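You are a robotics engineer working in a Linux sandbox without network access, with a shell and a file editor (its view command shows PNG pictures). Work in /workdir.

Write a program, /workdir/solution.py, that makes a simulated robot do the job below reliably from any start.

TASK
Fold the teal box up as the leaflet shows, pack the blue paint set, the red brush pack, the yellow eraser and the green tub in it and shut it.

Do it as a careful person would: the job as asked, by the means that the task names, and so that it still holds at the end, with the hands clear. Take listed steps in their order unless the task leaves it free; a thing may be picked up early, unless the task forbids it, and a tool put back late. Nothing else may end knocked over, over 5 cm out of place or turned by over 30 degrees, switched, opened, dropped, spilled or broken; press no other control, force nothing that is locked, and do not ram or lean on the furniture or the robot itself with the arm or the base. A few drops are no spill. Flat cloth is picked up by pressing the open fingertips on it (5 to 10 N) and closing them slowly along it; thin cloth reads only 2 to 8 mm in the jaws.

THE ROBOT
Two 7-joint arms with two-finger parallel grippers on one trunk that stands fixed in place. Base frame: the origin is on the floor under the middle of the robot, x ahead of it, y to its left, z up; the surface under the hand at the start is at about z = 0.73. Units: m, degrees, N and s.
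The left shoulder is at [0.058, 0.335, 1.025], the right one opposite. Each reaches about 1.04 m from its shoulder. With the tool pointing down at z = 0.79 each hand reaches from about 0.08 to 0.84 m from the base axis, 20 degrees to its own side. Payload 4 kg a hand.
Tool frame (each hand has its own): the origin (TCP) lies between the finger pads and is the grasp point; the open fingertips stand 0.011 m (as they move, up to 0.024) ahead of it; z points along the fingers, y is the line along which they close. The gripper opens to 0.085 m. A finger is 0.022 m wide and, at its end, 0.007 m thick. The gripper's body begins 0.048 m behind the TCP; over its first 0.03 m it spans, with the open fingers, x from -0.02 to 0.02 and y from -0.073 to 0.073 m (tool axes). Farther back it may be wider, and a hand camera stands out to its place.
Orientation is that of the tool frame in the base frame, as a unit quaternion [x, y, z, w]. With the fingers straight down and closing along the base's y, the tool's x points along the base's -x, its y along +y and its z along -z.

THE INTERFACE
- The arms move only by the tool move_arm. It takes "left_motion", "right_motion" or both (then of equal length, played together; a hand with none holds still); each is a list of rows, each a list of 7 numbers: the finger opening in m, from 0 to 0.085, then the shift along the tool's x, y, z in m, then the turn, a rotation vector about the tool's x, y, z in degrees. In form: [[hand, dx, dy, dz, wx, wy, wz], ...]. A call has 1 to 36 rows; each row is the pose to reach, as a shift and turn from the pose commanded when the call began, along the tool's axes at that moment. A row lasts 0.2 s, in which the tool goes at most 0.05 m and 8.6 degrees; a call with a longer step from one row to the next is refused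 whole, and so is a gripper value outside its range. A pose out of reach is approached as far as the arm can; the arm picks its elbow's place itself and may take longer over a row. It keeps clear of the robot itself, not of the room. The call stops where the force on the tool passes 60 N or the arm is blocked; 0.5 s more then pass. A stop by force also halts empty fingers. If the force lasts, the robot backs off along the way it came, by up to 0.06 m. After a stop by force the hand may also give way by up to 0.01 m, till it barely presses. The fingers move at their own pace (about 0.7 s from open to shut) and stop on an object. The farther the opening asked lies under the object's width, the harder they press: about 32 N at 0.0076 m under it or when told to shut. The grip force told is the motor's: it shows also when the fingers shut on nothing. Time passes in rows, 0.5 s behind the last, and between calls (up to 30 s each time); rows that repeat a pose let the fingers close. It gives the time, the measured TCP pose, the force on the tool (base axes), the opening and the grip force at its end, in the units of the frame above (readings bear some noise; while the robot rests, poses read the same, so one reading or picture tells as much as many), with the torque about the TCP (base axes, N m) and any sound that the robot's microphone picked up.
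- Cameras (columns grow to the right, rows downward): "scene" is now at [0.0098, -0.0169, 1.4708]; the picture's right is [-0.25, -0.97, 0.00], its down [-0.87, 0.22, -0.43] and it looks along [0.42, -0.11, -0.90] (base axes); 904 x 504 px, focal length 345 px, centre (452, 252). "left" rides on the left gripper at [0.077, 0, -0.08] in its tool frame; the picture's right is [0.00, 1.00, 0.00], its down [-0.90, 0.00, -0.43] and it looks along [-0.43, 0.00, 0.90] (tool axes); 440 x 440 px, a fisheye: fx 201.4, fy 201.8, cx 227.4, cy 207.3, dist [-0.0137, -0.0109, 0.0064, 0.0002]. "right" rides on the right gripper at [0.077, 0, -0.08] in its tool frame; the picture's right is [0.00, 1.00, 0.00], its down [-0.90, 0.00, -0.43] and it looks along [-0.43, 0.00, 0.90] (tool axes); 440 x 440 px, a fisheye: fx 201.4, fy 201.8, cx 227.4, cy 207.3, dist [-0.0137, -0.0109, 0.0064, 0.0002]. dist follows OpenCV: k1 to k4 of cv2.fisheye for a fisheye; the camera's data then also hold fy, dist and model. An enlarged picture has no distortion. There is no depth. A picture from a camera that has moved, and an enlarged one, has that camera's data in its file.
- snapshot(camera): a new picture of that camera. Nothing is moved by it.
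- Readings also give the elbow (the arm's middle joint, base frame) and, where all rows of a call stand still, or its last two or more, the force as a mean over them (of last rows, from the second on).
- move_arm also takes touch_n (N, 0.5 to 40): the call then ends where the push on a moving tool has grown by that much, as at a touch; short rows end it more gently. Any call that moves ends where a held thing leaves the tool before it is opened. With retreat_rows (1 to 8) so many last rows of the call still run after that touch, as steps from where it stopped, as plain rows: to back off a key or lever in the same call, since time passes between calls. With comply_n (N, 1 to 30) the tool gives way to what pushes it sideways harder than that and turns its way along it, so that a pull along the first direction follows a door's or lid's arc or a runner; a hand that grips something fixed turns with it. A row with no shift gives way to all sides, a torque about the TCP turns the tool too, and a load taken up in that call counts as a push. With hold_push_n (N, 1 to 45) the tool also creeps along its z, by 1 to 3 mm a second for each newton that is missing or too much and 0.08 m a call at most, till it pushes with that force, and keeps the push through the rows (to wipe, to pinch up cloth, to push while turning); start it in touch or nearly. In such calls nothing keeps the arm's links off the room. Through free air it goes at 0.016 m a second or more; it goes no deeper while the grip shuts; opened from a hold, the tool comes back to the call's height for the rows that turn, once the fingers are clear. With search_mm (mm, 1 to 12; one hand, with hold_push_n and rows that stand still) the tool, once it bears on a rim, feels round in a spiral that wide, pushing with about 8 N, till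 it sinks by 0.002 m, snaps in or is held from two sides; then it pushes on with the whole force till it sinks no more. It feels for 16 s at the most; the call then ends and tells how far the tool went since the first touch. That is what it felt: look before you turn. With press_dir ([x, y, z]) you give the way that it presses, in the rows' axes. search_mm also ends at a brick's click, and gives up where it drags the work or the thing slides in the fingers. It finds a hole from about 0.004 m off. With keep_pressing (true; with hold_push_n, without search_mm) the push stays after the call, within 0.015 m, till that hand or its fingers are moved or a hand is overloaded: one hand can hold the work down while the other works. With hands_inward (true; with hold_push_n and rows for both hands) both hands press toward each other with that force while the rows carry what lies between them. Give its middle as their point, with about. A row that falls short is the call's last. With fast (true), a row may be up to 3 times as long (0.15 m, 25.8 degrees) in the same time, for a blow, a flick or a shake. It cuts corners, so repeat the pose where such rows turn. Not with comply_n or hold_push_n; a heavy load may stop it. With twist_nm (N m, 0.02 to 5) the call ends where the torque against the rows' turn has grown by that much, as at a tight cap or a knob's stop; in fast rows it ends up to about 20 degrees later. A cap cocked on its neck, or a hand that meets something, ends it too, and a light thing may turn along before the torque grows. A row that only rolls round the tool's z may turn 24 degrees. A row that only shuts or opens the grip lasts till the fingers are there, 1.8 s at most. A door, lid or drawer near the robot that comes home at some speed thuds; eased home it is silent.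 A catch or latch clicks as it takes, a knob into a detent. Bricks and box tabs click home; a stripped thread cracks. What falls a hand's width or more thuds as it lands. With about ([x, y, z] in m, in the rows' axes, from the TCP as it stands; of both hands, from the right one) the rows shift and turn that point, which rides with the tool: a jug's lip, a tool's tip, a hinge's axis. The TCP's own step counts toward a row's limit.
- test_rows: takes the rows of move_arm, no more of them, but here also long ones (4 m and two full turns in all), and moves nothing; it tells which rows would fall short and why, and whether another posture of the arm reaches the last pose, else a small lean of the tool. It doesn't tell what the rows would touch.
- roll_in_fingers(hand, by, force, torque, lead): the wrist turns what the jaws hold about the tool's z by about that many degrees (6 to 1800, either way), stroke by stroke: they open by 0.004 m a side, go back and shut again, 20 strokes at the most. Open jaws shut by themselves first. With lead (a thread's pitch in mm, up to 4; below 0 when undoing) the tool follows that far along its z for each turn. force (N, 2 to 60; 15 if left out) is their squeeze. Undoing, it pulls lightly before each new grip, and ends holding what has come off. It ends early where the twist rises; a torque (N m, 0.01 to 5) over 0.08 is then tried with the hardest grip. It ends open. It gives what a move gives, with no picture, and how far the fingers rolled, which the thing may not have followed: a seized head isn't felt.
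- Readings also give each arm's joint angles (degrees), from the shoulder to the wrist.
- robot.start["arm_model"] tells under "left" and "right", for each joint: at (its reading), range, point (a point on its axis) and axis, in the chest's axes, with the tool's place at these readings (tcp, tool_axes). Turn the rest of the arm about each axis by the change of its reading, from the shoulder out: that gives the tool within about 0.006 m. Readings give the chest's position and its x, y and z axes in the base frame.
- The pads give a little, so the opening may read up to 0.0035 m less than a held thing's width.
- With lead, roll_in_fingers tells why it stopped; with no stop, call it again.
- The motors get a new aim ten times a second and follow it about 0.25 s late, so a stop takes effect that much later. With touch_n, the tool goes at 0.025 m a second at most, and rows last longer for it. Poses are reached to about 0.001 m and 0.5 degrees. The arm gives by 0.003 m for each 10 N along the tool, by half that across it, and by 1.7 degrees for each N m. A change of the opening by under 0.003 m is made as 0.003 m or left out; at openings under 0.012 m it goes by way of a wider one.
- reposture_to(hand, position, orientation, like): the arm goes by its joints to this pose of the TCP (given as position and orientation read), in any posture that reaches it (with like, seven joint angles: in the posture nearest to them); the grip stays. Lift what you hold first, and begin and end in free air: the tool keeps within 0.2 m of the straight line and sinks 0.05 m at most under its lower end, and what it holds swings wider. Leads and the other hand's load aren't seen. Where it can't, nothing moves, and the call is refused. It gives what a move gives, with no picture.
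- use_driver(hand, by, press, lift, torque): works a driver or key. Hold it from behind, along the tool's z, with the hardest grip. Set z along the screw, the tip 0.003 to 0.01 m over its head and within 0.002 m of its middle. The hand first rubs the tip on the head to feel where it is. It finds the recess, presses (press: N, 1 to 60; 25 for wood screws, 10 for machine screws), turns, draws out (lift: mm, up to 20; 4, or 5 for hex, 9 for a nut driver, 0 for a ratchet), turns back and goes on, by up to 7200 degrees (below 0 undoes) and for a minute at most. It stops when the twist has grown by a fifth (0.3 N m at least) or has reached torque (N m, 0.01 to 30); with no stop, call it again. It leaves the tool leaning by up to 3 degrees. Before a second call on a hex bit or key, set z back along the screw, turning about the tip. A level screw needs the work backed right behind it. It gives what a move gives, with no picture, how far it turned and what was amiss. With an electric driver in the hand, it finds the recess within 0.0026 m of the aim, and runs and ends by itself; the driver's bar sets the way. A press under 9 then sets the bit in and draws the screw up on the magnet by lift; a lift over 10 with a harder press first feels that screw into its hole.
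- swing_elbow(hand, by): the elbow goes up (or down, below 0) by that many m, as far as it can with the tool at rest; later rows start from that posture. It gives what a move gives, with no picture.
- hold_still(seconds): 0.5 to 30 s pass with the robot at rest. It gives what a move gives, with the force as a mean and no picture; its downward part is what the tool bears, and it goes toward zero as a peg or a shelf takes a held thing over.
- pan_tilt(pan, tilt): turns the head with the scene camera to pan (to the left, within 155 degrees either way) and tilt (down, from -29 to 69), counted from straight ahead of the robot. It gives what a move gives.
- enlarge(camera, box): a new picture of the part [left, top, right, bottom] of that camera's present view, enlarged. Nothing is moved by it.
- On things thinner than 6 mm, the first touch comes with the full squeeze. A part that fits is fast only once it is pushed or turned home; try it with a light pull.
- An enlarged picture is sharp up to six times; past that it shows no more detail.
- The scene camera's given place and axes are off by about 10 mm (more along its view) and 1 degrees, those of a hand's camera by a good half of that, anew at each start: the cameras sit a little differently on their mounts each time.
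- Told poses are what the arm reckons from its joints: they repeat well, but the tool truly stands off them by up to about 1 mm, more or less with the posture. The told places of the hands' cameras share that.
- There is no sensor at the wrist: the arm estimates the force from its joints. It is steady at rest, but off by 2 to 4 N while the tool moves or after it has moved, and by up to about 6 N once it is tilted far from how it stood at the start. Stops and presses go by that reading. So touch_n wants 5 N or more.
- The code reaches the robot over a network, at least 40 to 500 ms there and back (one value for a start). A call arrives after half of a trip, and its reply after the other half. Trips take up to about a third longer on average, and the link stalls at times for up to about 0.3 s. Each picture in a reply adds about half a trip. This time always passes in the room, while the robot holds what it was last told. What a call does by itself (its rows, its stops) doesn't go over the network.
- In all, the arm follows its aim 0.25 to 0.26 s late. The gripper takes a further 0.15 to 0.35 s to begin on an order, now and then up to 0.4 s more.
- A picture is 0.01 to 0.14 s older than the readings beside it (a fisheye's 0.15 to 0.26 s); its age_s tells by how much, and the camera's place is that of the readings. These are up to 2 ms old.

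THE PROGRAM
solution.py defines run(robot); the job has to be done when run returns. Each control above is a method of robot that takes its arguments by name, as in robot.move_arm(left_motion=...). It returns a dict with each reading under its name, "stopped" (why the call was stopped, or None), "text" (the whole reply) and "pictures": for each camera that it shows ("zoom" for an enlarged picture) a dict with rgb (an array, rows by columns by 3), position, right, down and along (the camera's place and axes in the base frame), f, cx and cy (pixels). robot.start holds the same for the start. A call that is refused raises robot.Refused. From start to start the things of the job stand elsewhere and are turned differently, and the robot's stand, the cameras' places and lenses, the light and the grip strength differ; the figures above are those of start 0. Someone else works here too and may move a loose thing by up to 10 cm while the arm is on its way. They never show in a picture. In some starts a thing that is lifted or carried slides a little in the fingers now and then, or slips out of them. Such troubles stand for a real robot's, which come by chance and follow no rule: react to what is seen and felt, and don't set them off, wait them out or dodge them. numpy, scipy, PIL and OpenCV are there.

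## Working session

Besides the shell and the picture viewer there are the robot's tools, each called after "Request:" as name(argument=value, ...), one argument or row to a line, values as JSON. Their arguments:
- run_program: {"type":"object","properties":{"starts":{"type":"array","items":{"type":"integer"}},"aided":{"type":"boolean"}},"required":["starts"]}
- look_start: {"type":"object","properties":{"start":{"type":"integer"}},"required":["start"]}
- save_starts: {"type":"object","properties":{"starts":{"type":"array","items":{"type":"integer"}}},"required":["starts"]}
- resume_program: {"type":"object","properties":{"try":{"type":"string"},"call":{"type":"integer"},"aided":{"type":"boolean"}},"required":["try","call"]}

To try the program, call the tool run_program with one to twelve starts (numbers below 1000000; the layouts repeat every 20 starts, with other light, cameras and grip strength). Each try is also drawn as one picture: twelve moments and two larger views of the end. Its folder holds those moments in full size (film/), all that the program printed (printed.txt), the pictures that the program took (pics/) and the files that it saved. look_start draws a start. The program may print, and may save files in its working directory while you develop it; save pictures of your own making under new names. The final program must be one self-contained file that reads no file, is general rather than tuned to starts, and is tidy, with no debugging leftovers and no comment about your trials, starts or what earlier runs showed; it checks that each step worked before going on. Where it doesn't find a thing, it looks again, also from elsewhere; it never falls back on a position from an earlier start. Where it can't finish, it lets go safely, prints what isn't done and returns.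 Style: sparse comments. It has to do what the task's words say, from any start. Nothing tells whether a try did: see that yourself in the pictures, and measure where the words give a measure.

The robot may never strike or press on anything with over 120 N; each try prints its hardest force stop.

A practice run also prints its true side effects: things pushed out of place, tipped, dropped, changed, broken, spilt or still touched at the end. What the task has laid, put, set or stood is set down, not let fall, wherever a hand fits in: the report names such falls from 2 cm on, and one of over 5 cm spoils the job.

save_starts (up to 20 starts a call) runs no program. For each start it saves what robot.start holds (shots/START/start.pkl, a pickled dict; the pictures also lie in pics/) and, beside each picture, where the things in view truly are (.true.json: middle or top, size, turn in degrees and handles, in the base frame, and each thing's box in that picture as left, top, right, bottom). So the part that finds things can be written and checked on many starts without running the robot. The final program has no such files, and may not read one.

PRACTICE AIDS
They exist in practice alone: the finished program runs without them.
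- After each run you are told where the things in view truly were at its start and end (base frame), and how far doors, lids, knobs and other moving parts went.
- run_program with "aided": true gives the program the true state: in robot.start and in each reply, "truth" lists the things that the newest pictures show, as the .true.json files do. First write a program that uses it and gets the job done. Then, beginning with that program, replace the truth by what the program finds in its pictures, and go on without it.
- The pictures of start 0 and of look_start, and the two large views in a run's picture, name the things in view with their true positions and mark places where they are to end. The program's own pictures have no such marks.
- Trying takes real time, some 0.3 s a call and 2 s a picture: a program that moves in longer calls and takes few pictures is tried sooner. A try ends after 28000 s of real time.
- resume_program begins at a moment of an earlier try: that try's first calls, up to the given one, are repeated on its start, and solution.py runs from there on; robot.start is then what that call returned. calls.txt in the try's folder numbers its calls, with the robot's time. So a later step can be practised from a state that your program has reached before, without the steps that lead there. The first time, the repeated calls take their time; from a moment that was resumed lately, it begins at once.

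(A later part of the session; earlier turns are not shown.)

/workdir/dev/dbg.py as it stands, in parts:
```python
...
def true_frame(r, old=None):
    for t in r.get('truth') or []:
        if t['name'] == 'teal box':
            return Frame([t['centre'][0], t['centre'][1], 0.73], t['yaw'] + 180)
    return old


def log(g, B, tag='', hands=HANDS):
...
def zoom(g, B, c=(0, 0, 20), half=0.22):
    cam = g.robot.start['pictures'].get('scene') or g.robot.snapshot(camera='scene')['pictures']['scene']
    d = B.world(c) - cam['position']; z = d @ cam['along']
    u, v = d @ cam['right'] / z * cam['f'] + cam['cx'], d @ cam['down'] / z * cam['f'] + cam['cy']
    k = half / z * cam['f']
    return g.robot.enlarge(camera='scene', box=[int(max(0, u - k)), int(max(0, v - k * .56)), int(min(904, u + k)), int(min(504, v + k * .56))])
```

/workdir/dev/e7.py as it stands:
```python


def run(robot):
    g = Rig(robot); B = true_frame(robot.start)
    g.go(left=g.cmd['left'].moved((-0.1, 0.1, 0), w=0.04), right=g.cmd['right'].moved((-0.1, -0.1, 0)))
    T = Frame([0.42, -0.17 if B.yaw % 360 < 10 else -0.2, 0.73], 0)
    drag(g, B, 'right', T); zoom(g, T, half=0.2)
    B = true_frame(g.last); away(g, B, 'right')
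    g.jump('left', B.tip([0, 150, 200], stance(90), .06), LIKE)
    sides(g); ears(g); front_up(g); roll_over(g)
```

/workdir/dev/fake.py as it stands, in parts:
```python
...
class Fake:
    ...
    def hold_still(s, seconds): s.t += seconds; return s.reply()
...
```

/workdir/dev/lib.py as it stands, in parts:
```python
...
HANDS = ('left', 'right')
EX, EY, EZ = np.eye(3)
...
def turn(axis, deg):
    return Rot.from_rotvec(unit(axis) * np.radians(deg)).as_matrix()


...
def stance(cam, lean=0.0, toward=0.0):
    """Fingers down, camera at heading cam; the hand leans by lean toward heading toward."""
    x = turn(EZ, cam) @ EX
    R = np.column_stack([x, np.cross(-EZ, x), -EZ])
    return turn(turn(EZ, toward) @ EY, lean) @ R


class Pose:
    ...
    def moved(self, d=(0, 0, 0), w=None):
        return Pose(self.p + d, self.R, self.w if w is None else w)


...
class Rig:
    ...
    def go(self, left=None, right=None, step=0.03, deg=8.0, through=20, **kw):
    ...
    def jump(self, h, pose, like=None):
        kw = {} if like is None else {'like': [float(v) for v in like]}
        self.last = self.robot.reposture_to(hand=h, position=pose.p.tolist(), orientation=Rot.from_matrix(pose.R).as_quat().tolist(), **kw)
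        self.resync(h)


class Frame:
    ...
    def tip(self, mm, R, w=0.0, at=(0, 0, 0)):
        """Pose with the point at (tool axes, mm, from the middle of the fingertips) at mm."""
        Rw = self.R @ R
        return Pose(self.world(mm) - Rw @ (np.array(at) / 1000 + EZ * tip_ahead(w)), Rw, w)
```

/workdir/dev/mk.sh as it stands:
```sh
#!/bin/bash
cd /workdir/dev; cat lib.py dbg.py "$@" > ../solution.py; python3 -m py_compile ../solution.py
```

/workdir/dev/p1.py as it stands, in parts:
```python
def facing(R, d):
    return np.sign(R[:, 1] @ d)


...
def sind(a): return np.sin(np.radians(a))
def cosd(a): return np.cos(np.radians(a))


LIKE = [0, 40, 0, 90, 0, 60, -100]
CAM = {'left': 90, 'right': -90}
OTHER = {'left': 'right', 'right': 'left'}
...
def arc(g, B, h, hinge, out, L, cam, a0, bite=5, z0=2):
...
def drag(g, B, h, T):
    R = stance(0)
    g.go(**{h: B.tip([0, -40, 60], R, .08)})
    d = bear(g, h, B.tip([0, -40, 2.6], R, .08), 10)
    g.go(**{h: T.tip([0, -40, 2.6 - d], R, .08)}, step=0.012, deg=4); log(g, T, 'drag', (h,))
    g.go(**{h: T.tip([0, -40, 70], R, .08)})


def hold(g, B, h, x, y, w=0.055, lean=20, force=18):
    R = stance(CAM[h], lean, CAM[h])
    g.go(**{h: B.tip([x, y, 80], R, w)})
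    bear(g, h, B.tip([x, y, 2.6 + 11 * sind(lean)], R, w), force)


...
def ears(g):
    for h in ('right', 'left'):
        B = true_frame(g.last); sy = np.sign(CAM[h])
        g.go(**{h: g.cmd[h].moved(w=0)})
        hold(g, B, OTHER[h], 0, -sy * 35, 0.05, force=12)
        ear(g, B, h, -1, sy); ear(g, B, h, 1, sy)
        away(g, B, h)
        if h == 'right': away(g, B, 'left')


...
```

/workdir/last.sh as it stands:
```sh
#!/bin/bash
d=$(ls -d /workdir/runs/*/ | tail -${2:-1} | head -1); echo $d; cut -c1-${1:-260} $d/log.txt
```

View /workdir/tmp/b.png

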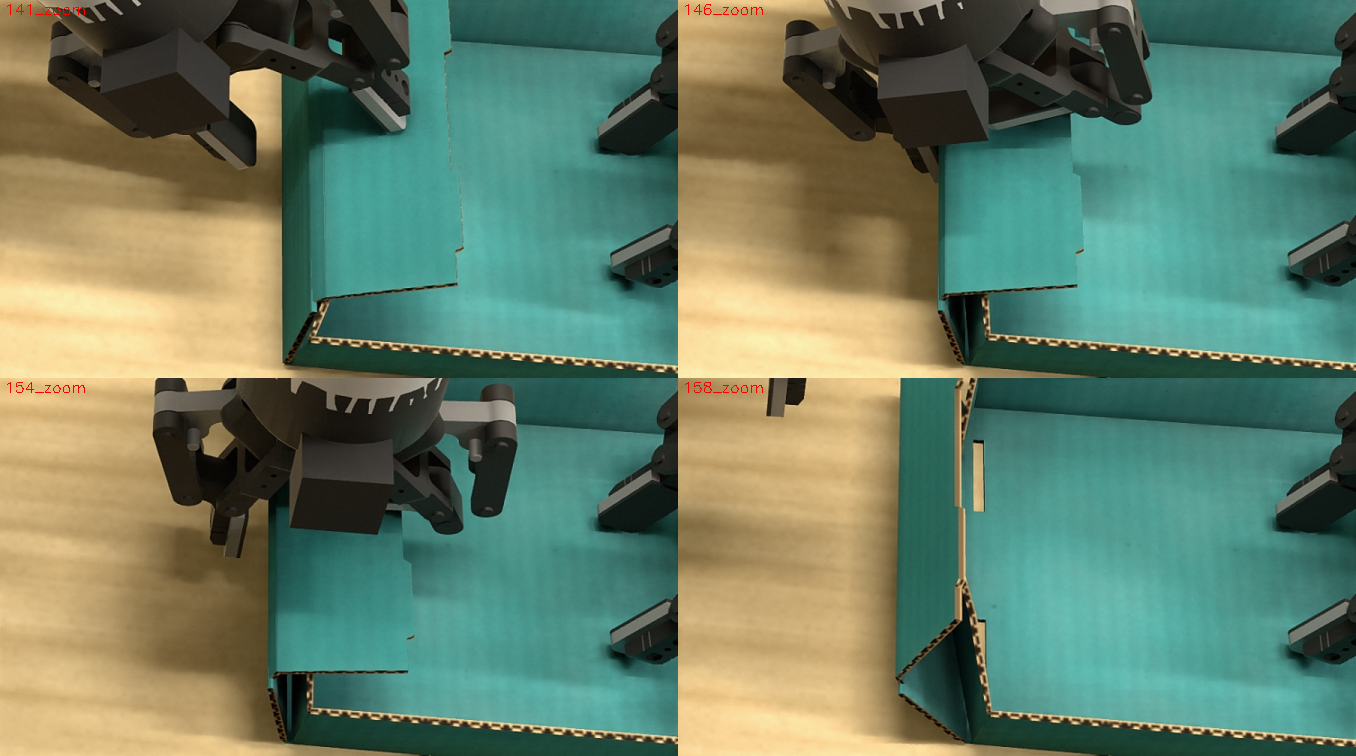

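View /workdir/tmp/a.png

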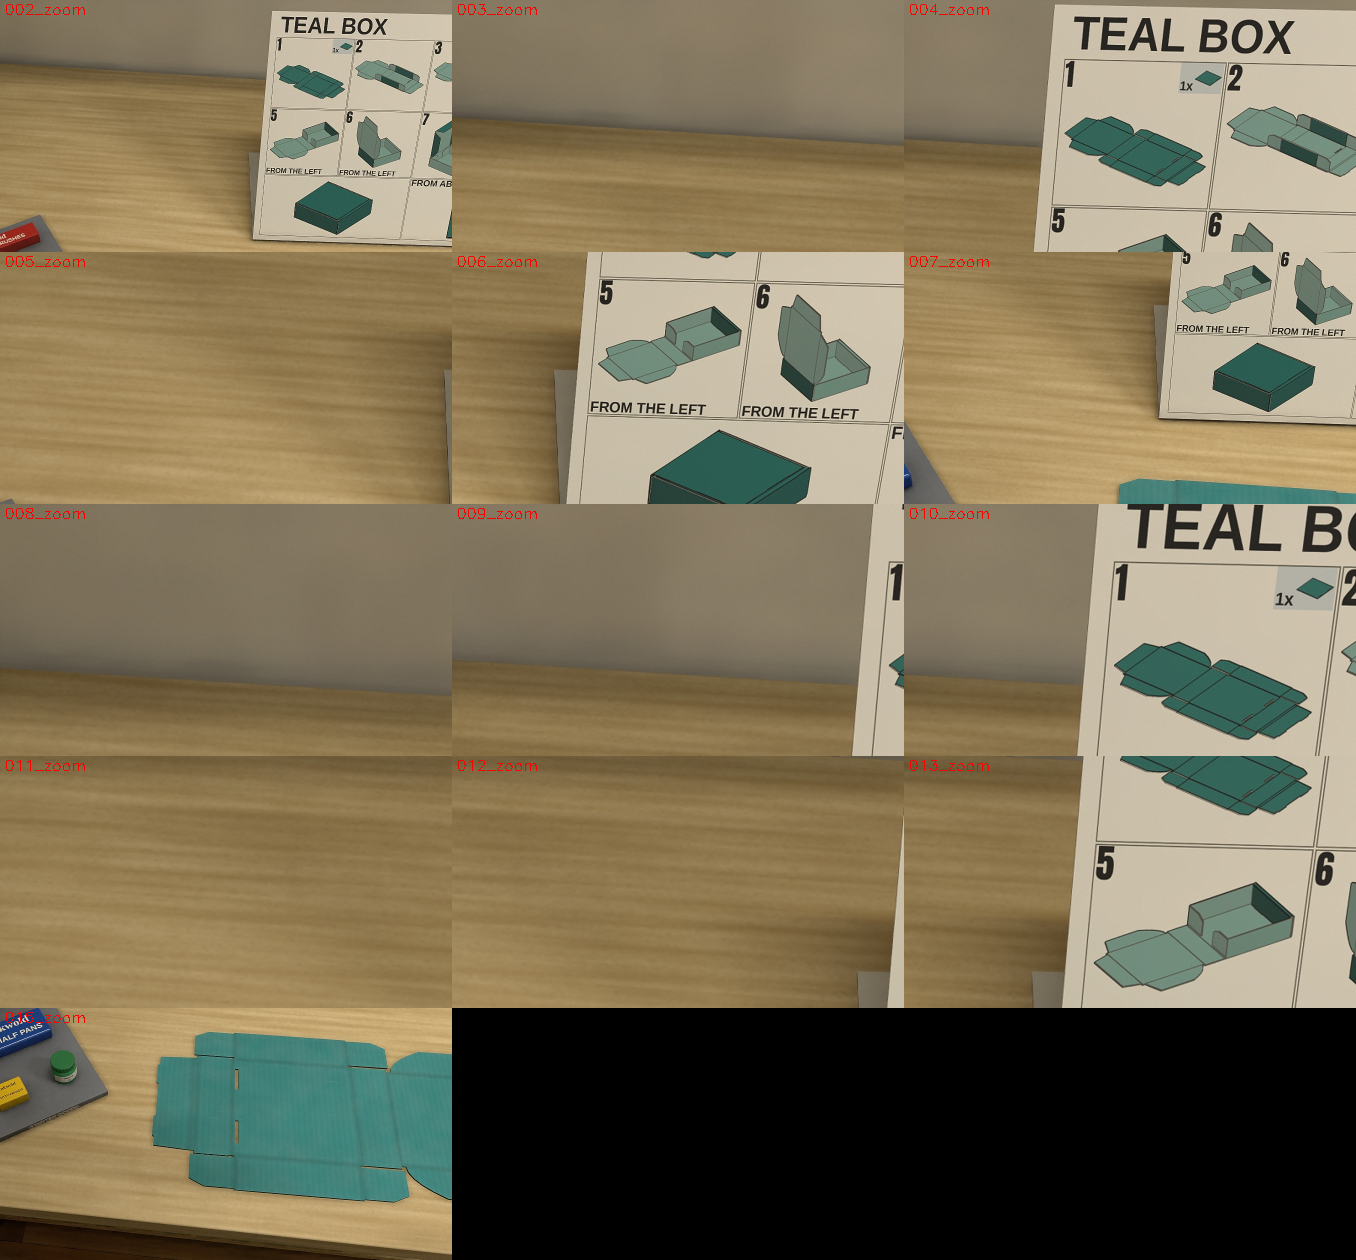

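```bash
cd /workdir && python3 - <<'E'
import re
s=open('dev/p1.py').read()
s=s.replace("hold(g, B, OTHER[h], 0, -sy * 35, 0.05, force=12)","hold(g, B, OTHER[h], 0, -sy * (35 if h == 'right' else 52), 0.05, force=12, lean=20 if h == 'right' else 25)")
open('dev/p1.py','w').write(s)
s=open('dev/e7.py').read()
s=s.replace("    drag(g, B, 'right', T)","    g.jump('right', B.tip([0, -40, 200], stance(0), .08), LIKE)\n    drag(g, B, 'right', T)")
open('dev/e7.py','w').write(s)
E
dev/mk.sh p1.py e7.py && python3 dev/fake.py 19 && python3 dev/fake.py 1 0.42 -0.2
```

```text
call 39 reach right 0.011 q[13.0, 30.0, -0.0, 143.0, 2.0, 6.0, -105.0] run:359>ears:307>ear:271
call 65 hands 11 mm run:359>front_up:327
dry ok: 81 calls, 203 s
call 39 reach right 0.021 q[6.0, 30.0, -0.0, 143.0, 0.0, 6.0, -96.0] run:359>ears:307>ear:271
call 65 hands 11 mm run:359>front_up:327
dry ok: 81 calls, 204 s
```

```bash
cd /workdir && cat dev/lay.py | head -40; python3 - <<'E'
import json,glob
for n in range(20):
    T=json.load(open(glob.glob(f'shots/{n}/pics/*scene*.true.json')[0]))['things']
    s=''
    for t in T:
        if 'now' in t: continue
        c=t.get('centre') or t.get('top') or t.get('middle')
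        s+=' | %s %s y%.0f'%(t['name'][:9],[round(v,2) for v in c[:2]],t.get('yaw',0))
    print(n,s)
print(T[0],T[1])
E
```

```text
import json,pickle,numpy as np,cv2,glob
tiles=[]
for s in range(20):
    st=pickle.load(open(f'shots/{s}/start.pkl','rb'))
    T={t['name']:t for t in json.load(open(glob.glob(f'shots/{s}/pics/*scene*.true.json')[0]))['things']}
    b=T['teal box']; g=T.get('starter goods board',{'centre':[0,0],'yaw':0})
    print(s,b['centre'][:2],(b['yaw']+360)%360-180,g['centre'][:2],g['yaw'],end=' | ' if s%2==0 else '\n')
    c=st['pictures']['scene']
    ys,xs=np.meshgrid(np.linspace(.6,-.75,360),np.linspace(.95,.1,227))
    P=np.dstack([xs,ys,np.full_like(xs,.73)])-c['position']
    z=P@c['along']
    im=cv2.remap(c['rgb'][...,::-1].copy(),(P@c['right']/z*c['f']+c['cx']).astype('f'),(P@c['down']/z*c['f']+c['cy']).astype('f'),cv2.INTER_LINEAR)
    for x in (.3,.5,.7):
        for y in (-.4,-.2,0,.2,.4): cv2.circle(im,(int((.6-y)/1.35*360),int((.95-x)/.85*227)),1,(0,0,255),-1)
    cv2.putText(im,str(s),(4,16),0,.6,(0,0,255),2); tiles.append(im)
cv2.imwrite('tmp/a.png',np.vstack([np.hstack(tiles[i:i+4]) for i in range(0,20,4)]))
0  | teal box [0.53, -0.21] y147 | blue pain [0.66, 0.22] y-10 | teal box  [0.52, -0.21] y147 | red brush [0.68, 0.3] y-10 | yellow er [0.61, 0.13] y-10 | green tub [0.69, 0.11] y-10 | starter g [0.66, 0.2] y-10
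1  | teal box [0.47, -0.25] y142 | blue pain [0.42, 0.21] y36 | teal box  [0.47, -0.25] y142 | red brush [0.37, 0.28] y36 | yellow er [0.44, 0.11] y36 | green tub [0.51, 0.16] y36 | starter g [0.43, 0.2] y36
2  | teal box [0.48, -0.11] y-171 | blue pain [0.54, 0.21] y-108 | teal box  [0.48, -0.11] y-171 | red brush [0.62, 0.18] y-108 | yellow er [0.46, 0.28] y-108 | green tub [0.44, 0.2] y-108 | starter g [0.53, 0.21] y-108
3  | teal box [0.49, -0.14] y162 | blue pain [0.57, 0.22] y-150 | teal box  [0.49, -0.14] y162 | red brush [0.61, 0.15] y-150 | yellow er [0.56, 0.33] y-150 | green tub [0.48, 0.29] y-150 | starter g [0.56, 0.23] y-150
4  | teal box [0.39, -0.17] y170 | blue pain [0.42, 0.26] y-42 | teal box  [0.39, -0.17] y170 | red brush [0.48, 0.32] y-42 | yellow er [0.32, 0.21] y-42 | green tub [0.39, 0.16] y-42 | starter g [0.41, 0.25] y-42 | starter b [0.67, -0.23] y-88
5  | teal box [0.39, -0.05] y172 | blue pain [0.53, 0.29] y-140 | teal box  [0.39, -0.06] y172 | red brush [0.59, 0.23] y-140 | yellow er [0.5, 0.39] y-140 | green tub [0.43, 0.34] y-140 | starter g [0.52, 0.3] y-140
6  | teal box [0.44, -0.29] y157 | blue pain [0.42, 0.16] y-150 | teal box  [0.44, -0.29] y157 | red brush [0.47, 0.08] y-150 | yellow er [0.41, 0.27] y-150 | green tub [0.34, 0.22] y-150 | starter g [0.42, 0.17] y-150 | starter b [0.76, -0.07] y-82
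7  | teal box [0.5, -0.15] y-171 | blue pain [0.56, 0.23] y-163 | teal box  [0.5, -0.15] y-171 | red brush [0.59, 0.15] y-163 | yellow er [0.58, 0.34] y-163 | green tub [0.5, 0.32] y-163 | starter g [0.56, 0.25] y-163
8  | teal box [0.47, -0.17] y164 | blue pain [0.38, 0.27] y95 | teal box  [0.47, -0.17] y164 | red brush [0.29, 0.27] y95 | yellow er [0.48, 0.24] y95 | green tub [0.47, 0.32] y95 | starter b [0.77, -0.01] y-95
9  | teal box [0.5, -0.2] y143 | blue pain [0.53, 0.17] y68 | teal box  [0.5, -0.2] y143 | red brush [0.44, 0.2] y68 | yellow er [0.6, 0.09] y68 | green tub [0.63, 0.17] y68 | starter g [0.54, 0.17] y68
10  | teal box [0.54, -0.14] y-156 | blue pain [0.54, 0.24] y142 | teal box  [0.54, -0.14] y-156 | red brush [0.48, 0.17] y142 | yellow er [0.63, 0.29] y142 | green tub [0.56, 0.34] y142 | starter g [0.54, 0.25] y142
11  | teal box [0.55, -0.19] y142 | blue pain [0.64, 0.19] y77 | teal box  [0.55, -0.19] y142 | red brush [0.56, 0.21] y77 | yellow er [0.73, 0.12] y77 | green tub [0.75, 0.21] y77 | starter g [0.65, 0.18] y77
12  | teal box [0.51, -0.27] y-156 | blue pain [0.47, 0.22] y3 | teal box  [0.51, -0.27] y-156 | red brush [0.47, 0.31] y3 | yellow er [0.43, 0.12] y3 | green tub [0.52, 0.13] y3 | starter g [0.47, 0.21] y3
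13  | teal box [0.44, -0.16] y170 | blue pain [0.53, 0.17] y180 | teal box  [0.44, -0.16] y170 | red brush [0.53, 0.08] y180 | yellow er [0.58, 0.26] y180 | green tub [0.49, 0.26] y180 | starter g [0.53, 0.18] y180
14  | teal box [0.56, -0.17] y-172 | blue pain [0.66, 0.19] y-76 | teal box  [0.56, -0.17] y-172 | red brush [0.74, 0.21] y-76 | yellow er [0.55, 0.21] y-76 | green tub [0.57, 0.13] y-76 | starter g [0.64, 0.19] y-76
15  | teal box [0.5, -0.08] y175 | blue pain [0.43, 0.24] y144 | teal box  [0.5, -0.08] y175 | red brush [0.38, 0.17] y144 | yellow er [0.52, 0.29] y144 | green tub [0.45, 0.34] y144 | starter g [0.44, 0.25] y144 | starter b [0.78, -0.13] y-93
16  | teal box [0.35, -0.14] y-156 | blue pain [0.46, 0.19] y-109 | teal box  [0.35, -0.15] y-156 | red brush [0.55, 0.16] y-109 | yellow er [0.39, 0.26] y-109 | green tub [0.36, 0.18] y-109 | starter g [0.45, 0.19] y-109
17  | teal box [0.5, -0.18] y-155 | blue pain [0.51, 0.26] y-22 | teal box  [0.5, -0.18] y-155 | red brush [0.54, 0.34] y-22 | yellow er [0.43, 0.18] y-22 | green tub [0.51, 0.15] y-22 | starter g [0.5, 0.24] y-22
18  | teal box [0.56, -0.19] y143 | blue pain [0.58, 0.26] y60 | teal box  [0.56, -0.2] y143 | red brush [0.51, 0.3] y60 | yellow er [0.65, 0.17] y60 | green tub [0.69, 0.24] y60 | starter g [0.59, 0.25] y60
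19  | teal box [0.52, -0.16] y-179 | blue pain [0.59, 0.26] y-56 | teal box  [0.52, -0.17] y-179 | red brush [0.67, 0.31] y-56 | yellow er [0.49, 0.24] y-56 | green tub [0.54, 0.17] y-56 | starter g [0.58, 0.25] y-56
{'name': 'teal box', 'centre': [0.52, -0.163, 0.731], 'size': [0.163, 0.173, 0.003], 'yaw': -179.0, 'tilt': 0, 'foot_top_z': [0.73, 0.733], 'box': [519, 237, 603, 306]} {'name': 'blue paint set', 'centre': [0.593, 0.257, 0.752], 'size': [0.112, 0.052, 0.021], 'yaw': -56.0, 'tilt': 0, 'foot_top_z': [0.742, 0.763], 'box': [351, 204, 404, 240]}
```

```bash
cd /workdir && sed -i 's/T = Frame(\[0.42, /T = Frame([0.45, /' dev/e7.py && dev/mk.sh p1.py e7.py && python3 dev/fake.py 19 0.45 -0.17
```

```text
call 65 hands 11 mm run:359>front_up:327
dry ok: 81 calls, 203 s
```

Request:
run_program(
  starts=[19,1],
  aided=true,
)

```text
start 19: the program crashed; ended at 77 s after 39 calls; force stops 0; side effects: none; picture: runs/025_start19/film.png
truly, at the start (base frame, m): teal box middle [0.52, -0.163, 0.731], turned -179.0 degrees; blue paint set middle [0.593, 0.257, 0.752], turned -56.0 degrees; teal box inside top [0.52, -0.165, 0.733], turned -179.0 degrees; red brush pack middle [0.665, 0.307, 0.751], turned -56.0 degrees; yellow eraser middle [0.489, 0.236, 0.751], turned -56.0 degrees; green tub middle [0.537, 0.167, 0.76], turned -56.0 degrees; teal box right side middle [0.412, -0.165, 0.731], turned to -0.0 degrees (shut 90.0, open 0.0); teal box right front ear middle [0.411, -0.053, 0.731], turned to -0.0 degrees (shut 90.0, open 0.0); starter goods board middle [0.583, 0.25, 0.736], turned -56.0 degrees; teal box front wall middle [0.518, -0.051, 0.731], turned to -0.0 degrees (shut 90.0, open 0.0); teal box wall top middle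 [0.517, -0.022, 0.731], turned to -0.0 degrees (shut 90.0, open 0.0); teal box inner wall middle [0.516, 0.006, 0.731], turned to -0.0 degrees (shut 90.0, open 0.0); teal box right back ear middle [0.415, -0.277, 0.731], turned to 0.0 degrees (shut 90.0, open 0.0); teal box back wall middle [0.522, -0.276, 0.731], turned to -0.0 degrees (shut 90.0, open 0.0); teal box left side middle [0.627, -0.161, 0.731], turned to -0.0 degrees (shut 90.0, open 0.0); teal box left front ear middle [0.625, -0.049, 0.731], turned to -0.0 degrees (shut 90.0, open 0.0)
truly, at the end (base frame, m): teal box middle [0.477, -0.168, 0.732], turned -180.0 degrees; blue paint set middle [0.593, 0.257, 0.752], turned -56.0 degrees; teal box inside top [0.477, -0.17, 0.733], turned -180.0 degrees; red brush pack middle [0.665, 0.307, 0.751], turned -56.0 degrees; yellow eraser middle [0.489, 0.236, 0.751], turned -56.0 degrees; green tub middle [0.537, 0.167, 0.76], turned -56.0 degrees; teal box wall top middle [0.477, -0.027, 0.732], turned to -0.0 degrees (shut 90.0, open 0.0); teal box inner wall middle [0.477, 0.002, 0.732], turned to -0.0 degrees (shut 90.0, open 0.0); teal box front wall middle [0.477, -0.056, 0.732], turned to 0.0 degrees (shut 90.0, open 0.0); teal box back wall middle [0.478, -0.28, 0.732], turned to 0.0 degrees (shut 90.0, open 0.0); teal box right front ear middle [0.382, -0.059, 0.757], turned to -27.0 degrees (shut 90.0, open 0.0); teal box lid middle [0.478, -0.387, 0.732], turned to -0.0 degrees (shut 90.0, open 0.0); teal box right back ear middle [0.383, -0.277, 0.757], turned to -27.0 degrees (shut 90.0, open 0.0); teal box left front ear middle [0.584, -0.055, 0.732], turned to 0.0 degrees (shut 90.0, open 0.0); teal box left back ear middle [0.585, -0.28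, 0.732], turned to 0.1 degrees (shut 90.0, open 0.0); teal box left lid wing middle [0.575, -0.39, 0.732], turned to 0.0 degrees (shut 90.0, open 0.0)
truly, parts that move: teal box right side turns from 90 (shut) to 0 (open) degrees: -0 at the start, -0 to 153.8 on the way, 90.4 at the end; teal box right front ear turns from 90 (shut) to 0 (open) degrees: -0 at the start, -55.1 to -0 on the way, -27 at the end; teal box front wall turns from 90 (shut) to 0 (open) degrees: -0 at the start, -0 to 0.1 on the way, 0 at the end; teal box wall top turns from 90 (shut) to 0 (open) degrees: -0 at the start, -0 to -0 on the way, -0 at the end; teal box inner wall turns from 90 (shut) to 0 (open) degrees: -0 at the start, -0 to -0 on the way, -0 at the end; teal box right back ear turns from 90 (shut) to 0 (open) degrees: 0 at the start, -55.1 to 0 on the way, -27 at the end; teal box back wall turns from 90 (shut) to 0 (open) degrees: -0 at the start, -0 to -0 on the way, 0 at the end; teal box left side turns from 90 (shut) to 0 (open) degrees: -0 at the start, -0 to 0.1 on the way, 0.1 at the end
Traceback (most recent call last):
  File "solution.py", line 359, in run
    sides(g); ears(g); front_up(g); roll_over(g)
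    ~~~~~^^^
  File "solution.py", line 290, in sides
    if a > 9: break
       ^^^^^
TypeError: '>' not supported between instances of 'NoneType' and 'int'

start 1: the program crashed; ended at 99 s after 50 calls; force stops 0; side effects: starter box is still touched; picture: runs/025_start1/film.png
truly, at the start (base frame, m): teal box middle [0.472, -0.249, 0.731], turned 142.0 degrees; blue paint set middle [0.421, 0.212, 0.752], turned 36.0 degrees; teal box inside top [0.471, -0.251, 0.733], turned 142.0 degrees; red brush pack middle [0.37, 0.283, 0.751], turned 36.0 degrees; yellow eraser middle [0.444, 0.108, 0.751], turned 36.0 degrees; green tub middle [0.512, 0.157, 0.76], turned 36.0 degrees; teal box front wall middle [0.541, -0.161, 0.731], turned to -0.0 degrees (shut 90.0, open 0.0); starter goods board middle [0.428, 0.202, 0.736], turned 36.0 degrees; teal box wall top middle [0.559, -0.138, 0.731], turned to -0.0 degrees (shut 90.0, open 0.0); teal box inner wall middle [0.577, -0.116, 0.731], turned to -0.0 degrees (shut 90.0, open 0.0); teal box right front ear middle [0.457, -0.095, 0.731], turned to -0.0 degrees (shut 90.0, open 0.0); teal box right side middle [0.388, -0.184, 0.731], turned to -0.0 degrees (shut 90.0, open 0.0); teal box left front ear middle [0.626, -0.227, 0.731], turned to -0.0 degrees (shut 90.0, open 0.0); teal box left side middle [0.557, -0.315, 0.731], turned to -0.0 degrees (shut 90.0, open 0.0); teal box back wall middle [0.403, -0.338, 0.731], turned to -0.0 degrees (shut 90.0, open 0.0); teal box right back ear middle [0.319, -0.272, 0.731], turned to 0.0 degrees (shut 90.0, open 0.0)
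truly, at the end (base frame, m): teal box middle [0.512, -0.264, 0.731], turned 145.0 degrees; blue paint set middle [0.421, 0.212, 0.752], turned 36.0 degrees; teal box inside top [0.511, -0.265, 0.733], turned 145.0 degrees; red brush pack middle [0.37, 0.283, 0.751], turned 36.0 degrees; yellow eraser middle [0.444, 0.108, 0.751], turned 36.0 degrees; green tub middle [0.512, 0.157, 0.76], turned 36.0 degrees; teal box back wall middle [0.447, -0.356, 0.731], turned to 0.0 degrees (shut 90.0, open 0.0); teal box right side middle [0.424, -0.203, 0.734], turned to 6.2 degrees (shut 90.0, open 0.0); teal box front wall middle [0.576, -0.172, 0.732], turned to 0.0 degrees (shut 90.0, open 0.0); teal box left back ear middle [0.535, -0.417, 0.732], turned to 0.1 degrees (shut 90.0, open 0.0); teal box left side middle [0.6, -0.326, 0.732], turned to 0.0 degrees (shut 90.0, open 0.0); teal box right front ear middle [0.489, -0.111, 0.734], turned to 0.2 degrees (shut 90.0, open 0.0); teal box wall top middle [0.593, -0.148, 0.732], turned to -0.0 degrees (shut 90.0, open 0.0); teal box right back ear middle [0.36, -0.294, 0.734], turned to 0.3 degrees (shut 90.0, open 0.0); teal box inner wall middle [0.609, -0.125, 0.732], turned to 0.0 degrees (shut 90.0, open 0.0); teal box lid middle [0.386, -0.443, 0.732], turned to -0.0 degrees (shut 90.0, open 0.0)
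truly, parts that move: teal box front wall turns from 90 (shut) to 0 (open) degrees: -0 at the start, -0 to 0.1 on the way, 0 at the end; teal box wall top turns from 90 (shut) to 0 (open) degrees: -0 at the start, -0 to -0 on the way, -0 at the end; teal box inner wall turns from 90 (shut) to 0 (open) degrees: -0 at the start, -0 to -0 on the way, 0 at the end; teal box right front ear turns from 90 (shut) to 0 (open) degrees: -0 at the start, -0 to 0.2 on the way, 0.2 at the end; teal box right side turns from 90 (shut) to 0 (open) degrees: -0 at the start, -0 to 20 on the way, 6.2 at the end; teal box left front ear turns from 90 (shut) to 0 (open) degrees: -0 at the start, -0 to -0 on the way, 0 at the end; teal box left side turns from 90 (shut) to 0 (open) degrees: -0 at the start, -0 to -0 on the way, 0 at the end; teal box back wall turns from 90 (shut) to 0 (open) degrees: -0 at the start, -0 to -0 on the way, 0 at the end
Traceback (most recent call last):
  File "solution.py", line 359, in run
    sides(g); ears(g); front_up(g); roll_over(g)
    ~~~~~^^^
  File "solution.py", line 296, in sides
    assert ang(g, name) > 60
           ^^^^^^^^^^^^^^^^^
AssertionError
```

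```bash
cd /workdir && cut -c1-250 runs/025_start19/log.txt; echo; cut -c1-250 runs/025_start1/log.txt
```

```text
drag       t20 | R [3.4,-38.9,2.3] e[3.3,1.1,4.9] F[3.6,1.6,6.7] w82.1 | box [14, 4, 1] y2 t0 
rock17     t38 | L [-100.7,32.4,10.0] e[-0.8,-2.5,16.5] F[-2.7,5.0,27.2] w56.1 | box [1, -1, 1] y0 t0 Sn27
rock17     t45 | L [-87.9,32.9,11.5] e[-1.1,-2.1,5.1] F[0.2,-1.7,6.2] w65.1 | box [11, -4, 1] y-1 t0 Sn34
rest       t47 | box [0, 0, 2] y0 t0 Sn20
arc        t59 | L [-42.8,34.3,35.2] e[-3.7,-0.6,0.9] F[-4.5,0.9,2.0] w85.1 | box [2, 0, 1] y-1 t0 Sn84
ob139/151  t60 | L [-7.5,34.3,26.7] e[-3.3,-0.7,5.7] F[-3.8,2.6,7.1] w85.6 | box [2, 0, 1] y-1 t0 Sn138 EFn-5.2 EBn-5.2
ob146/165  t61 | L [-4.6,34.4,22.3] e[-4.0,-0.6,10.4] F[-4.7,4.0,17.2] w85.6 | box [2, 0, 1] y-1 t0 Sn145 EFn-20 EBn-20
held       t70 | box [3, 0, 1] y-1 t0 Sn154 EFn-55 EBn-55
rest       t72 | box [3, 0, 1] y-1 t0 Sn90 EFn-27 EBn-27

drag       t21 | R [0.7,-41.5,2.4] e[0.7,-1.4,4.4] F[-1.8,-3.5,10.1] w82.7 | box [29, -32, 1] y-34 t0 
rock10     t50 | L [-95.6,34.9,6.9] e[0.0,0.0,0.0] F[0.0,1.7,0.8] w49.9 | box [3, -2, 1] y0 t0  STOP in row 5 (left hand): the held thing left the tool; 
rock11     t58 | L [-97.6,33.6,8.8] e[2.3,-1.4,9.7] F[-3.2,2.4,14.3] w54.3 | box [6, -1, 1] y0 t0 Sn17
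rock10     t66 | L [-97.4,34.5,9.3] e[2.8,-0.5,9.5] F[-4.6,3.1,13.4] w54.3 | box [6, -1, 1] y0 t0 Sn20
rock8      t74 | L [-86.1,34.2,12.9] e[0.0,0.0,0.0] F[-1.1,2.0,0.2] w64.5 | box [7, -1, 2] y0 t0 Sn8.8 STOP in row 8 (left hand): the held thing left the tool; 
rock6      t84 | L [-76.1,32.1,11.0] e[0.0,0.0,0.0] F[0.1,1.6,0.4] w62.7 | box [19, -4, 2] y-1 t0 Sn9.1 STOP in row 8 (left hand): the held thing left the tool; 
rest       t86 | box [0, 0, 2] y0 t0 Sn9.1
arc        t98 | L [-27.3,33.5,37.4] e[9.7,-1.5,3.1] F[0.3,0.1,-0.7] w84.7 | box [1, 1, 1] y0 t0 Sn6.2 EBn0.3
```

View /workdir/runs/025_start1/film.png

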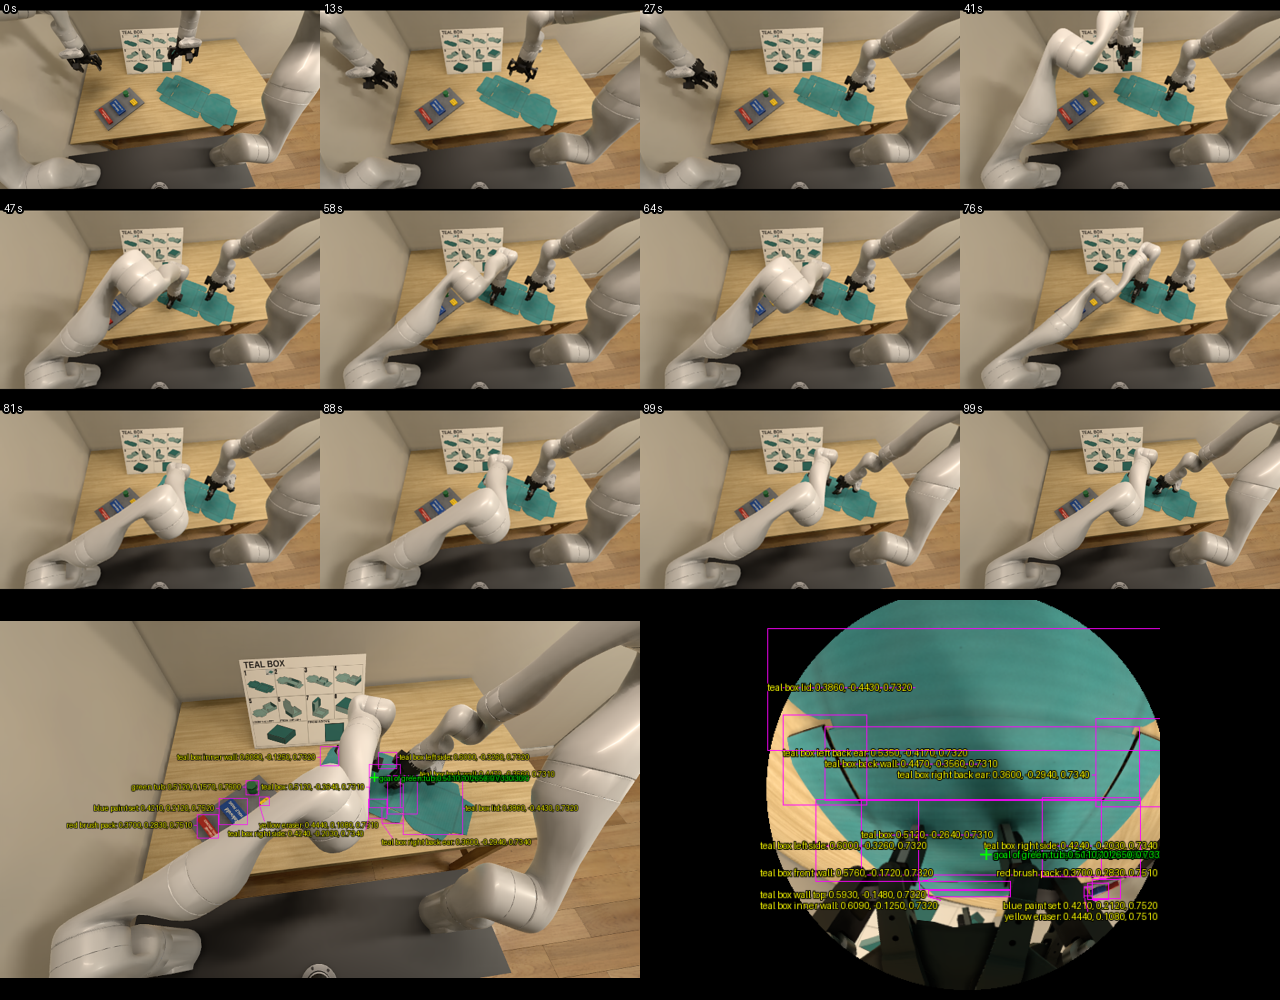

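```bash
cd /workdir
cat > dev/e8.py <<'E'


def pads(B, X0, Y, d, z, lean, w=0.03):
    out = {}
    for h, s in (('left', -1), ('right', 1)):
        R0 = stance(CAM[h]); sg = facing(R0, s * EX)
        out[h] = B.tip([s * (X0 + d), Y, z], turn(np.cross(s * EX, EZ), lean) @ R0, w, [0, sg * w * 500, 0])
    return out


def both(g, poses, **kw):
    return g.go(**{h: [p[h] for p in poses] for h in HANDS}, **kw)


def run(robot):
    g = Rig(robot); B = true_frame(robot.start); L = 51.2; Y = 20
    g.go(left=g.cmd['left'].moved((-0.1, 0.1, 0), w=0.03), right=g.cmd['right'].moved((0, -0.1, 0), w=0.03))
    P = lambda d, z, lean=-6, B=B: pads(B, 81.5, Y, d, z, lean)
    for h in ('right', 'left'): g.jump(h, P(L + 10, 150)[h], LIKE)
    both(g, [P(L + 8, 20)]); both(g, [P(L + 8, 0)], step=0.01); log(g, B, 'down')
    both(g, [P(L - 5, 0)], step=0.004); log(g, B, 'bite')
    for a in (5, 10, 20, 35, 55):
        both(g, [P(L * cosd(a) - 5, (L - 4) * sind(a))], step=0.004); log(g, B, 'a%d' % a)
    zoom(g, B, half=0.2)
    T = Frame([0.45, -0.17, 0.73], 0)
    dy = (B.yaw + 180) % 360 - 180
    both(g, [P(L * cosd(55) - 5, (L - 4) * sind(55), B=Frame(B.o + (T.o - B.o) * t, dy * (1 - t))) for t in np.linspace(0, 1, 12)]); log(g, T, 'moved')
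    both(g, [P(L * cosd(75) - 2, 40, -10, T), P(0, 41, -15, T)], step=0.006); log(g, T, 'a90')
    r = 40
    for a in (115, 135, 142):
        both(g, [P(r * cosd(a), 1.3 + r * sind(a), -22, T)], step=0.006); log(g, T, 'a%d' % a)
    zoom(g, T, half=0.2)
    for k in range(3):
        g.last = robot.hold_still(seconds=4); log(g, T, 'held', ())
    both(g, [P(r * cosd(a), 1.3 + r * sind(a), -22, T) for a in (125, 105, 80)] + [P(10, 90, -10, T)], step=0.01); log(g, T, 'rest')
    g.last = robot.hold_still(seconds=10); log(g, T, 'rest', ())
E
dev/mk.sh p1.py e8.py && python3 dev/fake.py 1 0.472 -0.249 -38;  python3 dev/fake.py 12 0.51 -0.27 24
```

```text
dry ok: 21 calls, 55 s
call 2 reach left 0.027 q[66.0, 74.0, 14.0, 4.0, -8.0, 103.0, -173.0] run:367
call 3 reach left 0.011 q[69.0, 71.0, 27.0, 15.0, -20.0, 95.0, -173.0] run:368>both:360
dry ok: 21 calls, 55 s
```

Request:
run_program(
  starts=[1],
  aided=true,
)

```text
start 1: the program ran to its end; ended at 80 s after 23 calls; force stops 0; side effects: none; picture: runs/026_start1/film.png
truly, at the start (base frame, m): teal box middle [0.472, -0.249, 0.731], turned 142.0 degrees; blue paint set middle [0.421, 0.212, 0.752], turned 36.0 degrees; teal box inside top [0.471, -0.251, 0.733], turned 142.0 degrees; red brush pack middle [0.37, 0.283, 0.751], turned 36.0 degrees; yellow eraser middle [0.444, 0.108, 0.751], turned 36.0 degrees; green tub middle [0.512, 0.157, 0.76], turned 36.0 degrees; teal box front wall middle [0.541, -0.161, 0.731], turned to -0.0 degrees (shut 90.0, open 0.0); starter goods board middle [0.428, 0.202, 0.736], turned 36.0 degrees; teal box wall top middle [0.559, -0.138, 0.731], turned to -0.0 degrees (shut 90.0, open 0.0); teal box inner wall middle [0.577, -0.116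, 0.731], turned to -0.0 degrees (shut 90.0, open 0.0); teal box right front ear middle [0.457, -0.095, 0.731], turned to -0.0 degrees (shut 90.0, open 0.0); teal box right side middle [0.388, -0.184, 0.731], turned to -0.0 degrees (shut 90.0, open 0.0); teal box left front ear middle [0.626, -0.227, 0.731], turned to -0.0 degrees (shut 90.0, open 0.0); teal box left side middle [0.557, -0.315, 0.731], turned to -0.0 degrees (shut 90.0, open 0.0); teal box back wall middle [0.403, -0.338, 0.731], turned to -0.0 degrees (shut 90.0, open 0.0); teal box right back ear middle [0.319, -0.272, 0.731], turned to 0.0 degrees (shut 90.0, open 0.0)
truly, at the end (base frame, m): teal box middle [0.48, -0.257, 0.732], turned 140.0 degrees; blue paint set middle [0.421, 0.212, 0.752], turned 36.0 degrees; teal box inside top [0.479, -0.259, 0.733], turned 140.0 degrees; red brush pack middle [0.37, 0.283, 0.751], turned 36.0 degrees; yellow eraser middle [0.444, 0.108, 0.751], turned 36.0 degrees; green tub middle [0.512, 0.157, 0.76], turned 36.0 degrees; teal box front wall middle [0.551, -0.171, 0.732], turned to 0.6 degrees (shut 90.0, open 0.0); teal box right side middle [0.398, -0.189, 0.737], turned to 11.9 degrees (shut 90.0, open 0.0); teal box wall top middle [0.57, -0.149, 0.732], turned to -0.0 degrees (shut 90.0, open 0.0); teal box inner wall middle [0.588, -0.127, 0.732], turned to -0.0 degrees (shut 90.0, open 0.0); teal box right front ear middle [0.47, -0.103, 0.737], turned to 0.0 degrees (shut 90.0, open 0.0); teal box right back ear middle [0.327, -0.276, 0.737], turned to 0.0 degrees (shut 90.0, open 0.0); teal box left front ear middle [0.634, -0.239, 0.736], turned to -0.0 degrees (shut 90.0, open 0.0); teal box left side middle [0.562, -0.325, 0.736], turned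 to 11.1 degrees (shut 90.0, open 0.0); teal box back wall middle [0.408, -0.344, 0.732], turned to 0.0 degrees (shut 90.0, open 0.0); teal box right lid wing middle [0.263, -0.367, 0.732], turned to 0.4 degrees (shut 90.0, open 0.0)
truly, parts that move: teal box front wall turns from 90 (shut) to 0 (open) degrees: -0 at the start, -0 to 0.6 on the way, 0.6 at the end; teal box wall top turns from 90 (shut) to 0 (open) degrees: -0 at the start, -0 to -0 on the way, -0 at the end; teal box inner wall turns from 90 (shut) to 0 (open) degrees: -0 at the start, -0 to -0 on the way, -0 at the end; teal box right front ear turns from 90 (shut) to 0 (open) degrees: -0 at the start, -0 to -0 on the way, 0 at the end; teal box right side turns from 90 (shut) to 0 (open) degrees: -0 at the start, -0 to 11.9 on the way, 11.9 at the end; teal box left front ear turns from 90 (shut) to 0 (open) degrees: -0 at the start, -0 to -0 on the way, -0 at the end; teal box left side turns from 90 (shut) to 0 (open) degrees: -0 at the start, -0 to 11.1 on the way, 11.1 at the end; teal box back wall turns from 90 (shut) to 0 (open) degrees: -0 at the start, -1.6 to -0 on the way, 0 at the end
```

```bash
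cd /workdir && ./last.sh
```

```text
/workdir/runs/026_start1/
down       t36 | L [-125.7,19.4,2.2] e[0.0,-0.6,0.6] F[1.2,0.6,-1.1] w29.9 | R [125.8,20.2,2.0] e[0.1,0.2,0.5] F[0.2,0.5,2.1] w29.7 | box [0, 0, 1] y0 t0 
bite       t37 | L [-116.2,19.1,2.1] e[-3.1,-0.8,0.5] F[-5.2,1.5,1.1] w31.2 | R [116.7,19.9,2.0] e[3.7,-0.1,0.4] F[6.3,1.6,1.3] w30.8 | box [0, 0, 2] y0 t0 
a5         t38 | L [-116.5,18.9,4.0] e[-3.7,-1.1,-1.7] F[-5.5,-1.2,-1.3] w31.2 | R [116.4,19.6,6.1] e[3.7,-0.5,0.4] F[6.0,-0.0,-0.3] w30.8 | box [0, -1, 5] y0 t0 B-0.6
a10        t39 | L [-116.6,19.2,7.8] e[-4.2,-0.8,-2.1] F[-6.5,-1.7,-2.1] w31.7 | R [116.1,19.2,10.0] e[3.8,-0.9,0.2] F[5.9,-0.2,-0.9] w31.2 | box [-1, -1, 8] y0 t1 B-1.2
a20        t40 | L [-115.8,18.6,14.6] e[-5.7,-1.3,-3.2] F[-8.9,1.3,-2.3] w31.9 | R [116.1,19.5,19.4] e[6.0,-0.5,1.6] F[9.1,-0.1,0.7] w31.7 | box [0, -1, 16] y0 t1 Sn0.5 B-1.6
a35        t42 | L [-114.1,18.4,24.1] e[-9.8,-1.6,-4.8] F[-14.9,1.4,-3.1] w33.2 | R [115.1,18.9,32.0] e[10.9,-1.2,3.1] F[14.9,-0.2,-0.2] w33.2 | box [1, -1, 21] y0 t2 Sn7.7 Sf7.3 B-1.6
a55        t44 | L [-90.9,20.0,40.6] e[0.1,0.1,0.4] F[-0.1,1.2,-2.2] w29.9 | R [90.4,20.2,39.9] e[-0.5,0.3,-0.4] F[-0.9,-0.2,0.7] w29.9 | box [11, -1, 2] y-2 t0 Sn12 Sf11 F0.6
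moved      t47 | L [-90.9,19.3,40.6] e[0.0,-0.6,0.3] F[1.4,0.5,-0.8] w29.9 | R [91.3,20.0,39.3] e[0.4,0.1,-1.0] F[0.2,-0.7,0.7] w29.9 | box [30, -87, 2] y-40 t0 Sn12 Sf11 F0.6 Wn0.4
a90        t49 | L [-67.1,19.7,45.7] e[-0.1,-0.3,0.9] F[2.2,0.0,-2.8] w29.9 | R [67.6,20.2,44.8] e[0.5,0.2,-0.0] F[0.8,0.7,0.3] w29.9 | box [30, -87, 2] y-40 t0 Sn12 Sf11 F0.6 Wn0.4
a115       t50 | L [-50.8,19.9,43.7] e[-0.0,-0.1,0.6] F[-0.3,0.4,-1.4] w29.9 | R [51.7,20.5,43.5] e[0.9,0.5,0.4] F[0.3,1.6,1.7] w29.9 | box [30, -87, 2] y-40 t0 Sn12 Sf11 F0.6 Wn0.4
a135       t51 | L [-39.6,20.1,34.9] e[-0.2,0.1,-0.2] F[1.2,-1.1,-1.0] w29.9 | R [39.2,20.5,35.0] e[-0.2,0.5,-0.1] F[0.4,1.8,0.9] w29.9 | box [30, -87, 2] y-40 t0 Sn12 Sf11 F0.6 Wn0.4
a142       t52 | L [-36.5,19.9,31.9] e[-0.4,-0.1,0.4] F[-0.1,1.3,-1.9] w29.9 | R [36.3,20.8,30.4] e[0.2,0.8,-1.1] F[0.7,1.6,0.9] w29.9 | box [30, -87, 2] y-40 t0 Sn12 Sf11 F0.6 Wn0.4
held       t57 | box [30, -87, 2] y-40 t0 Sn12 Sf11 F0.6 Wn0.4
held       t62 | box [30, -87, 2] y-40 t0 Sn12 Sf11 F0.6 Wn0.4
held       t66 | box [30, -87, 2] y-40 t0 Sn12 Sf11 F0.6 Wn0.4
rest       t69 | L [-76.7,19.7,93.4] e[0.0,-0.2,0.8] F[0.3,1.3,-0.1] w29.9 | R [76.3,19.8,92.4] e[-0.4,-0.1,-0.2] F[0.8,1.9,1.4] w29.9 | box [30, -87, 2] y-40 t0 Sn12 Sf11 F0.6 Wn0.4
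rest       t80 | box [30, -87, 2] y-40 t0 Sn12 Sf11 F0.6 Wn0.4
```

```bash
cd /workdir
python3 - <<'E'
s=open('/workdir/dev/e8.py').read()
a=s.index("    both(g, [P(L + 8, 20)])"); b=s.index("    zoom(g, B, half=0.2)")
s=s[:a]+'''    both(g, [P(L + 8, 20, -3)]); both(g, [P(L + 6, -2, -3)], step=0.01); log(g, B, 'down')
    both(g, [P(L - 12, -2, -3)], step=0.004); log(g, B, 'bite')
    for a in (10, 20, 27, 34):
        both(g, [P(L * cosd(a) - 12 + a / 10, L * sind(a) - 2, -3 + a / 4)], step=0.004); log(g, B, 'a%d' % a)
    g.last = robot.hold_still(seconds=2); log(g, B, 'held')
    both(g, [P(L + 10, 30), P(L + 10, 10)]); log(g, B, 'rest', ())
    B = true_frame(g.last); P = lambda d, z, lean=-6, B=B: pads(B, 81.5, Y, d, z, lean)
    both(g, [P(L + 8, 0), P(L - 7, 0)], step=0.006); log(g, B, 'bite')
    for a in (25, 40, 55):
        both(g, [P(L * cosd(a) - 6, (L - 4) * (sind(a) - sind(12)))], step=0.004); log(g, B, 'a%d' % a)
'''+s[b:].replace("P(L * cosd(55) - 5, (L - 4) * sind(55),","P(L * cosd(55) - 6, (L - 4) * (sind(55) - sind(12)),").replace("P(L * cosd(75) - 2, 40,","P(L * cosd(75) - 3, 38,")
open('/workdir/dev/e8.py','w').write(s)
E
dev/mk.sh p1.py e8.py && python3 dev/fake.py 1 0.472 -0.249 -38
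```

```text
dry ok: 26 calls, 64 s
```

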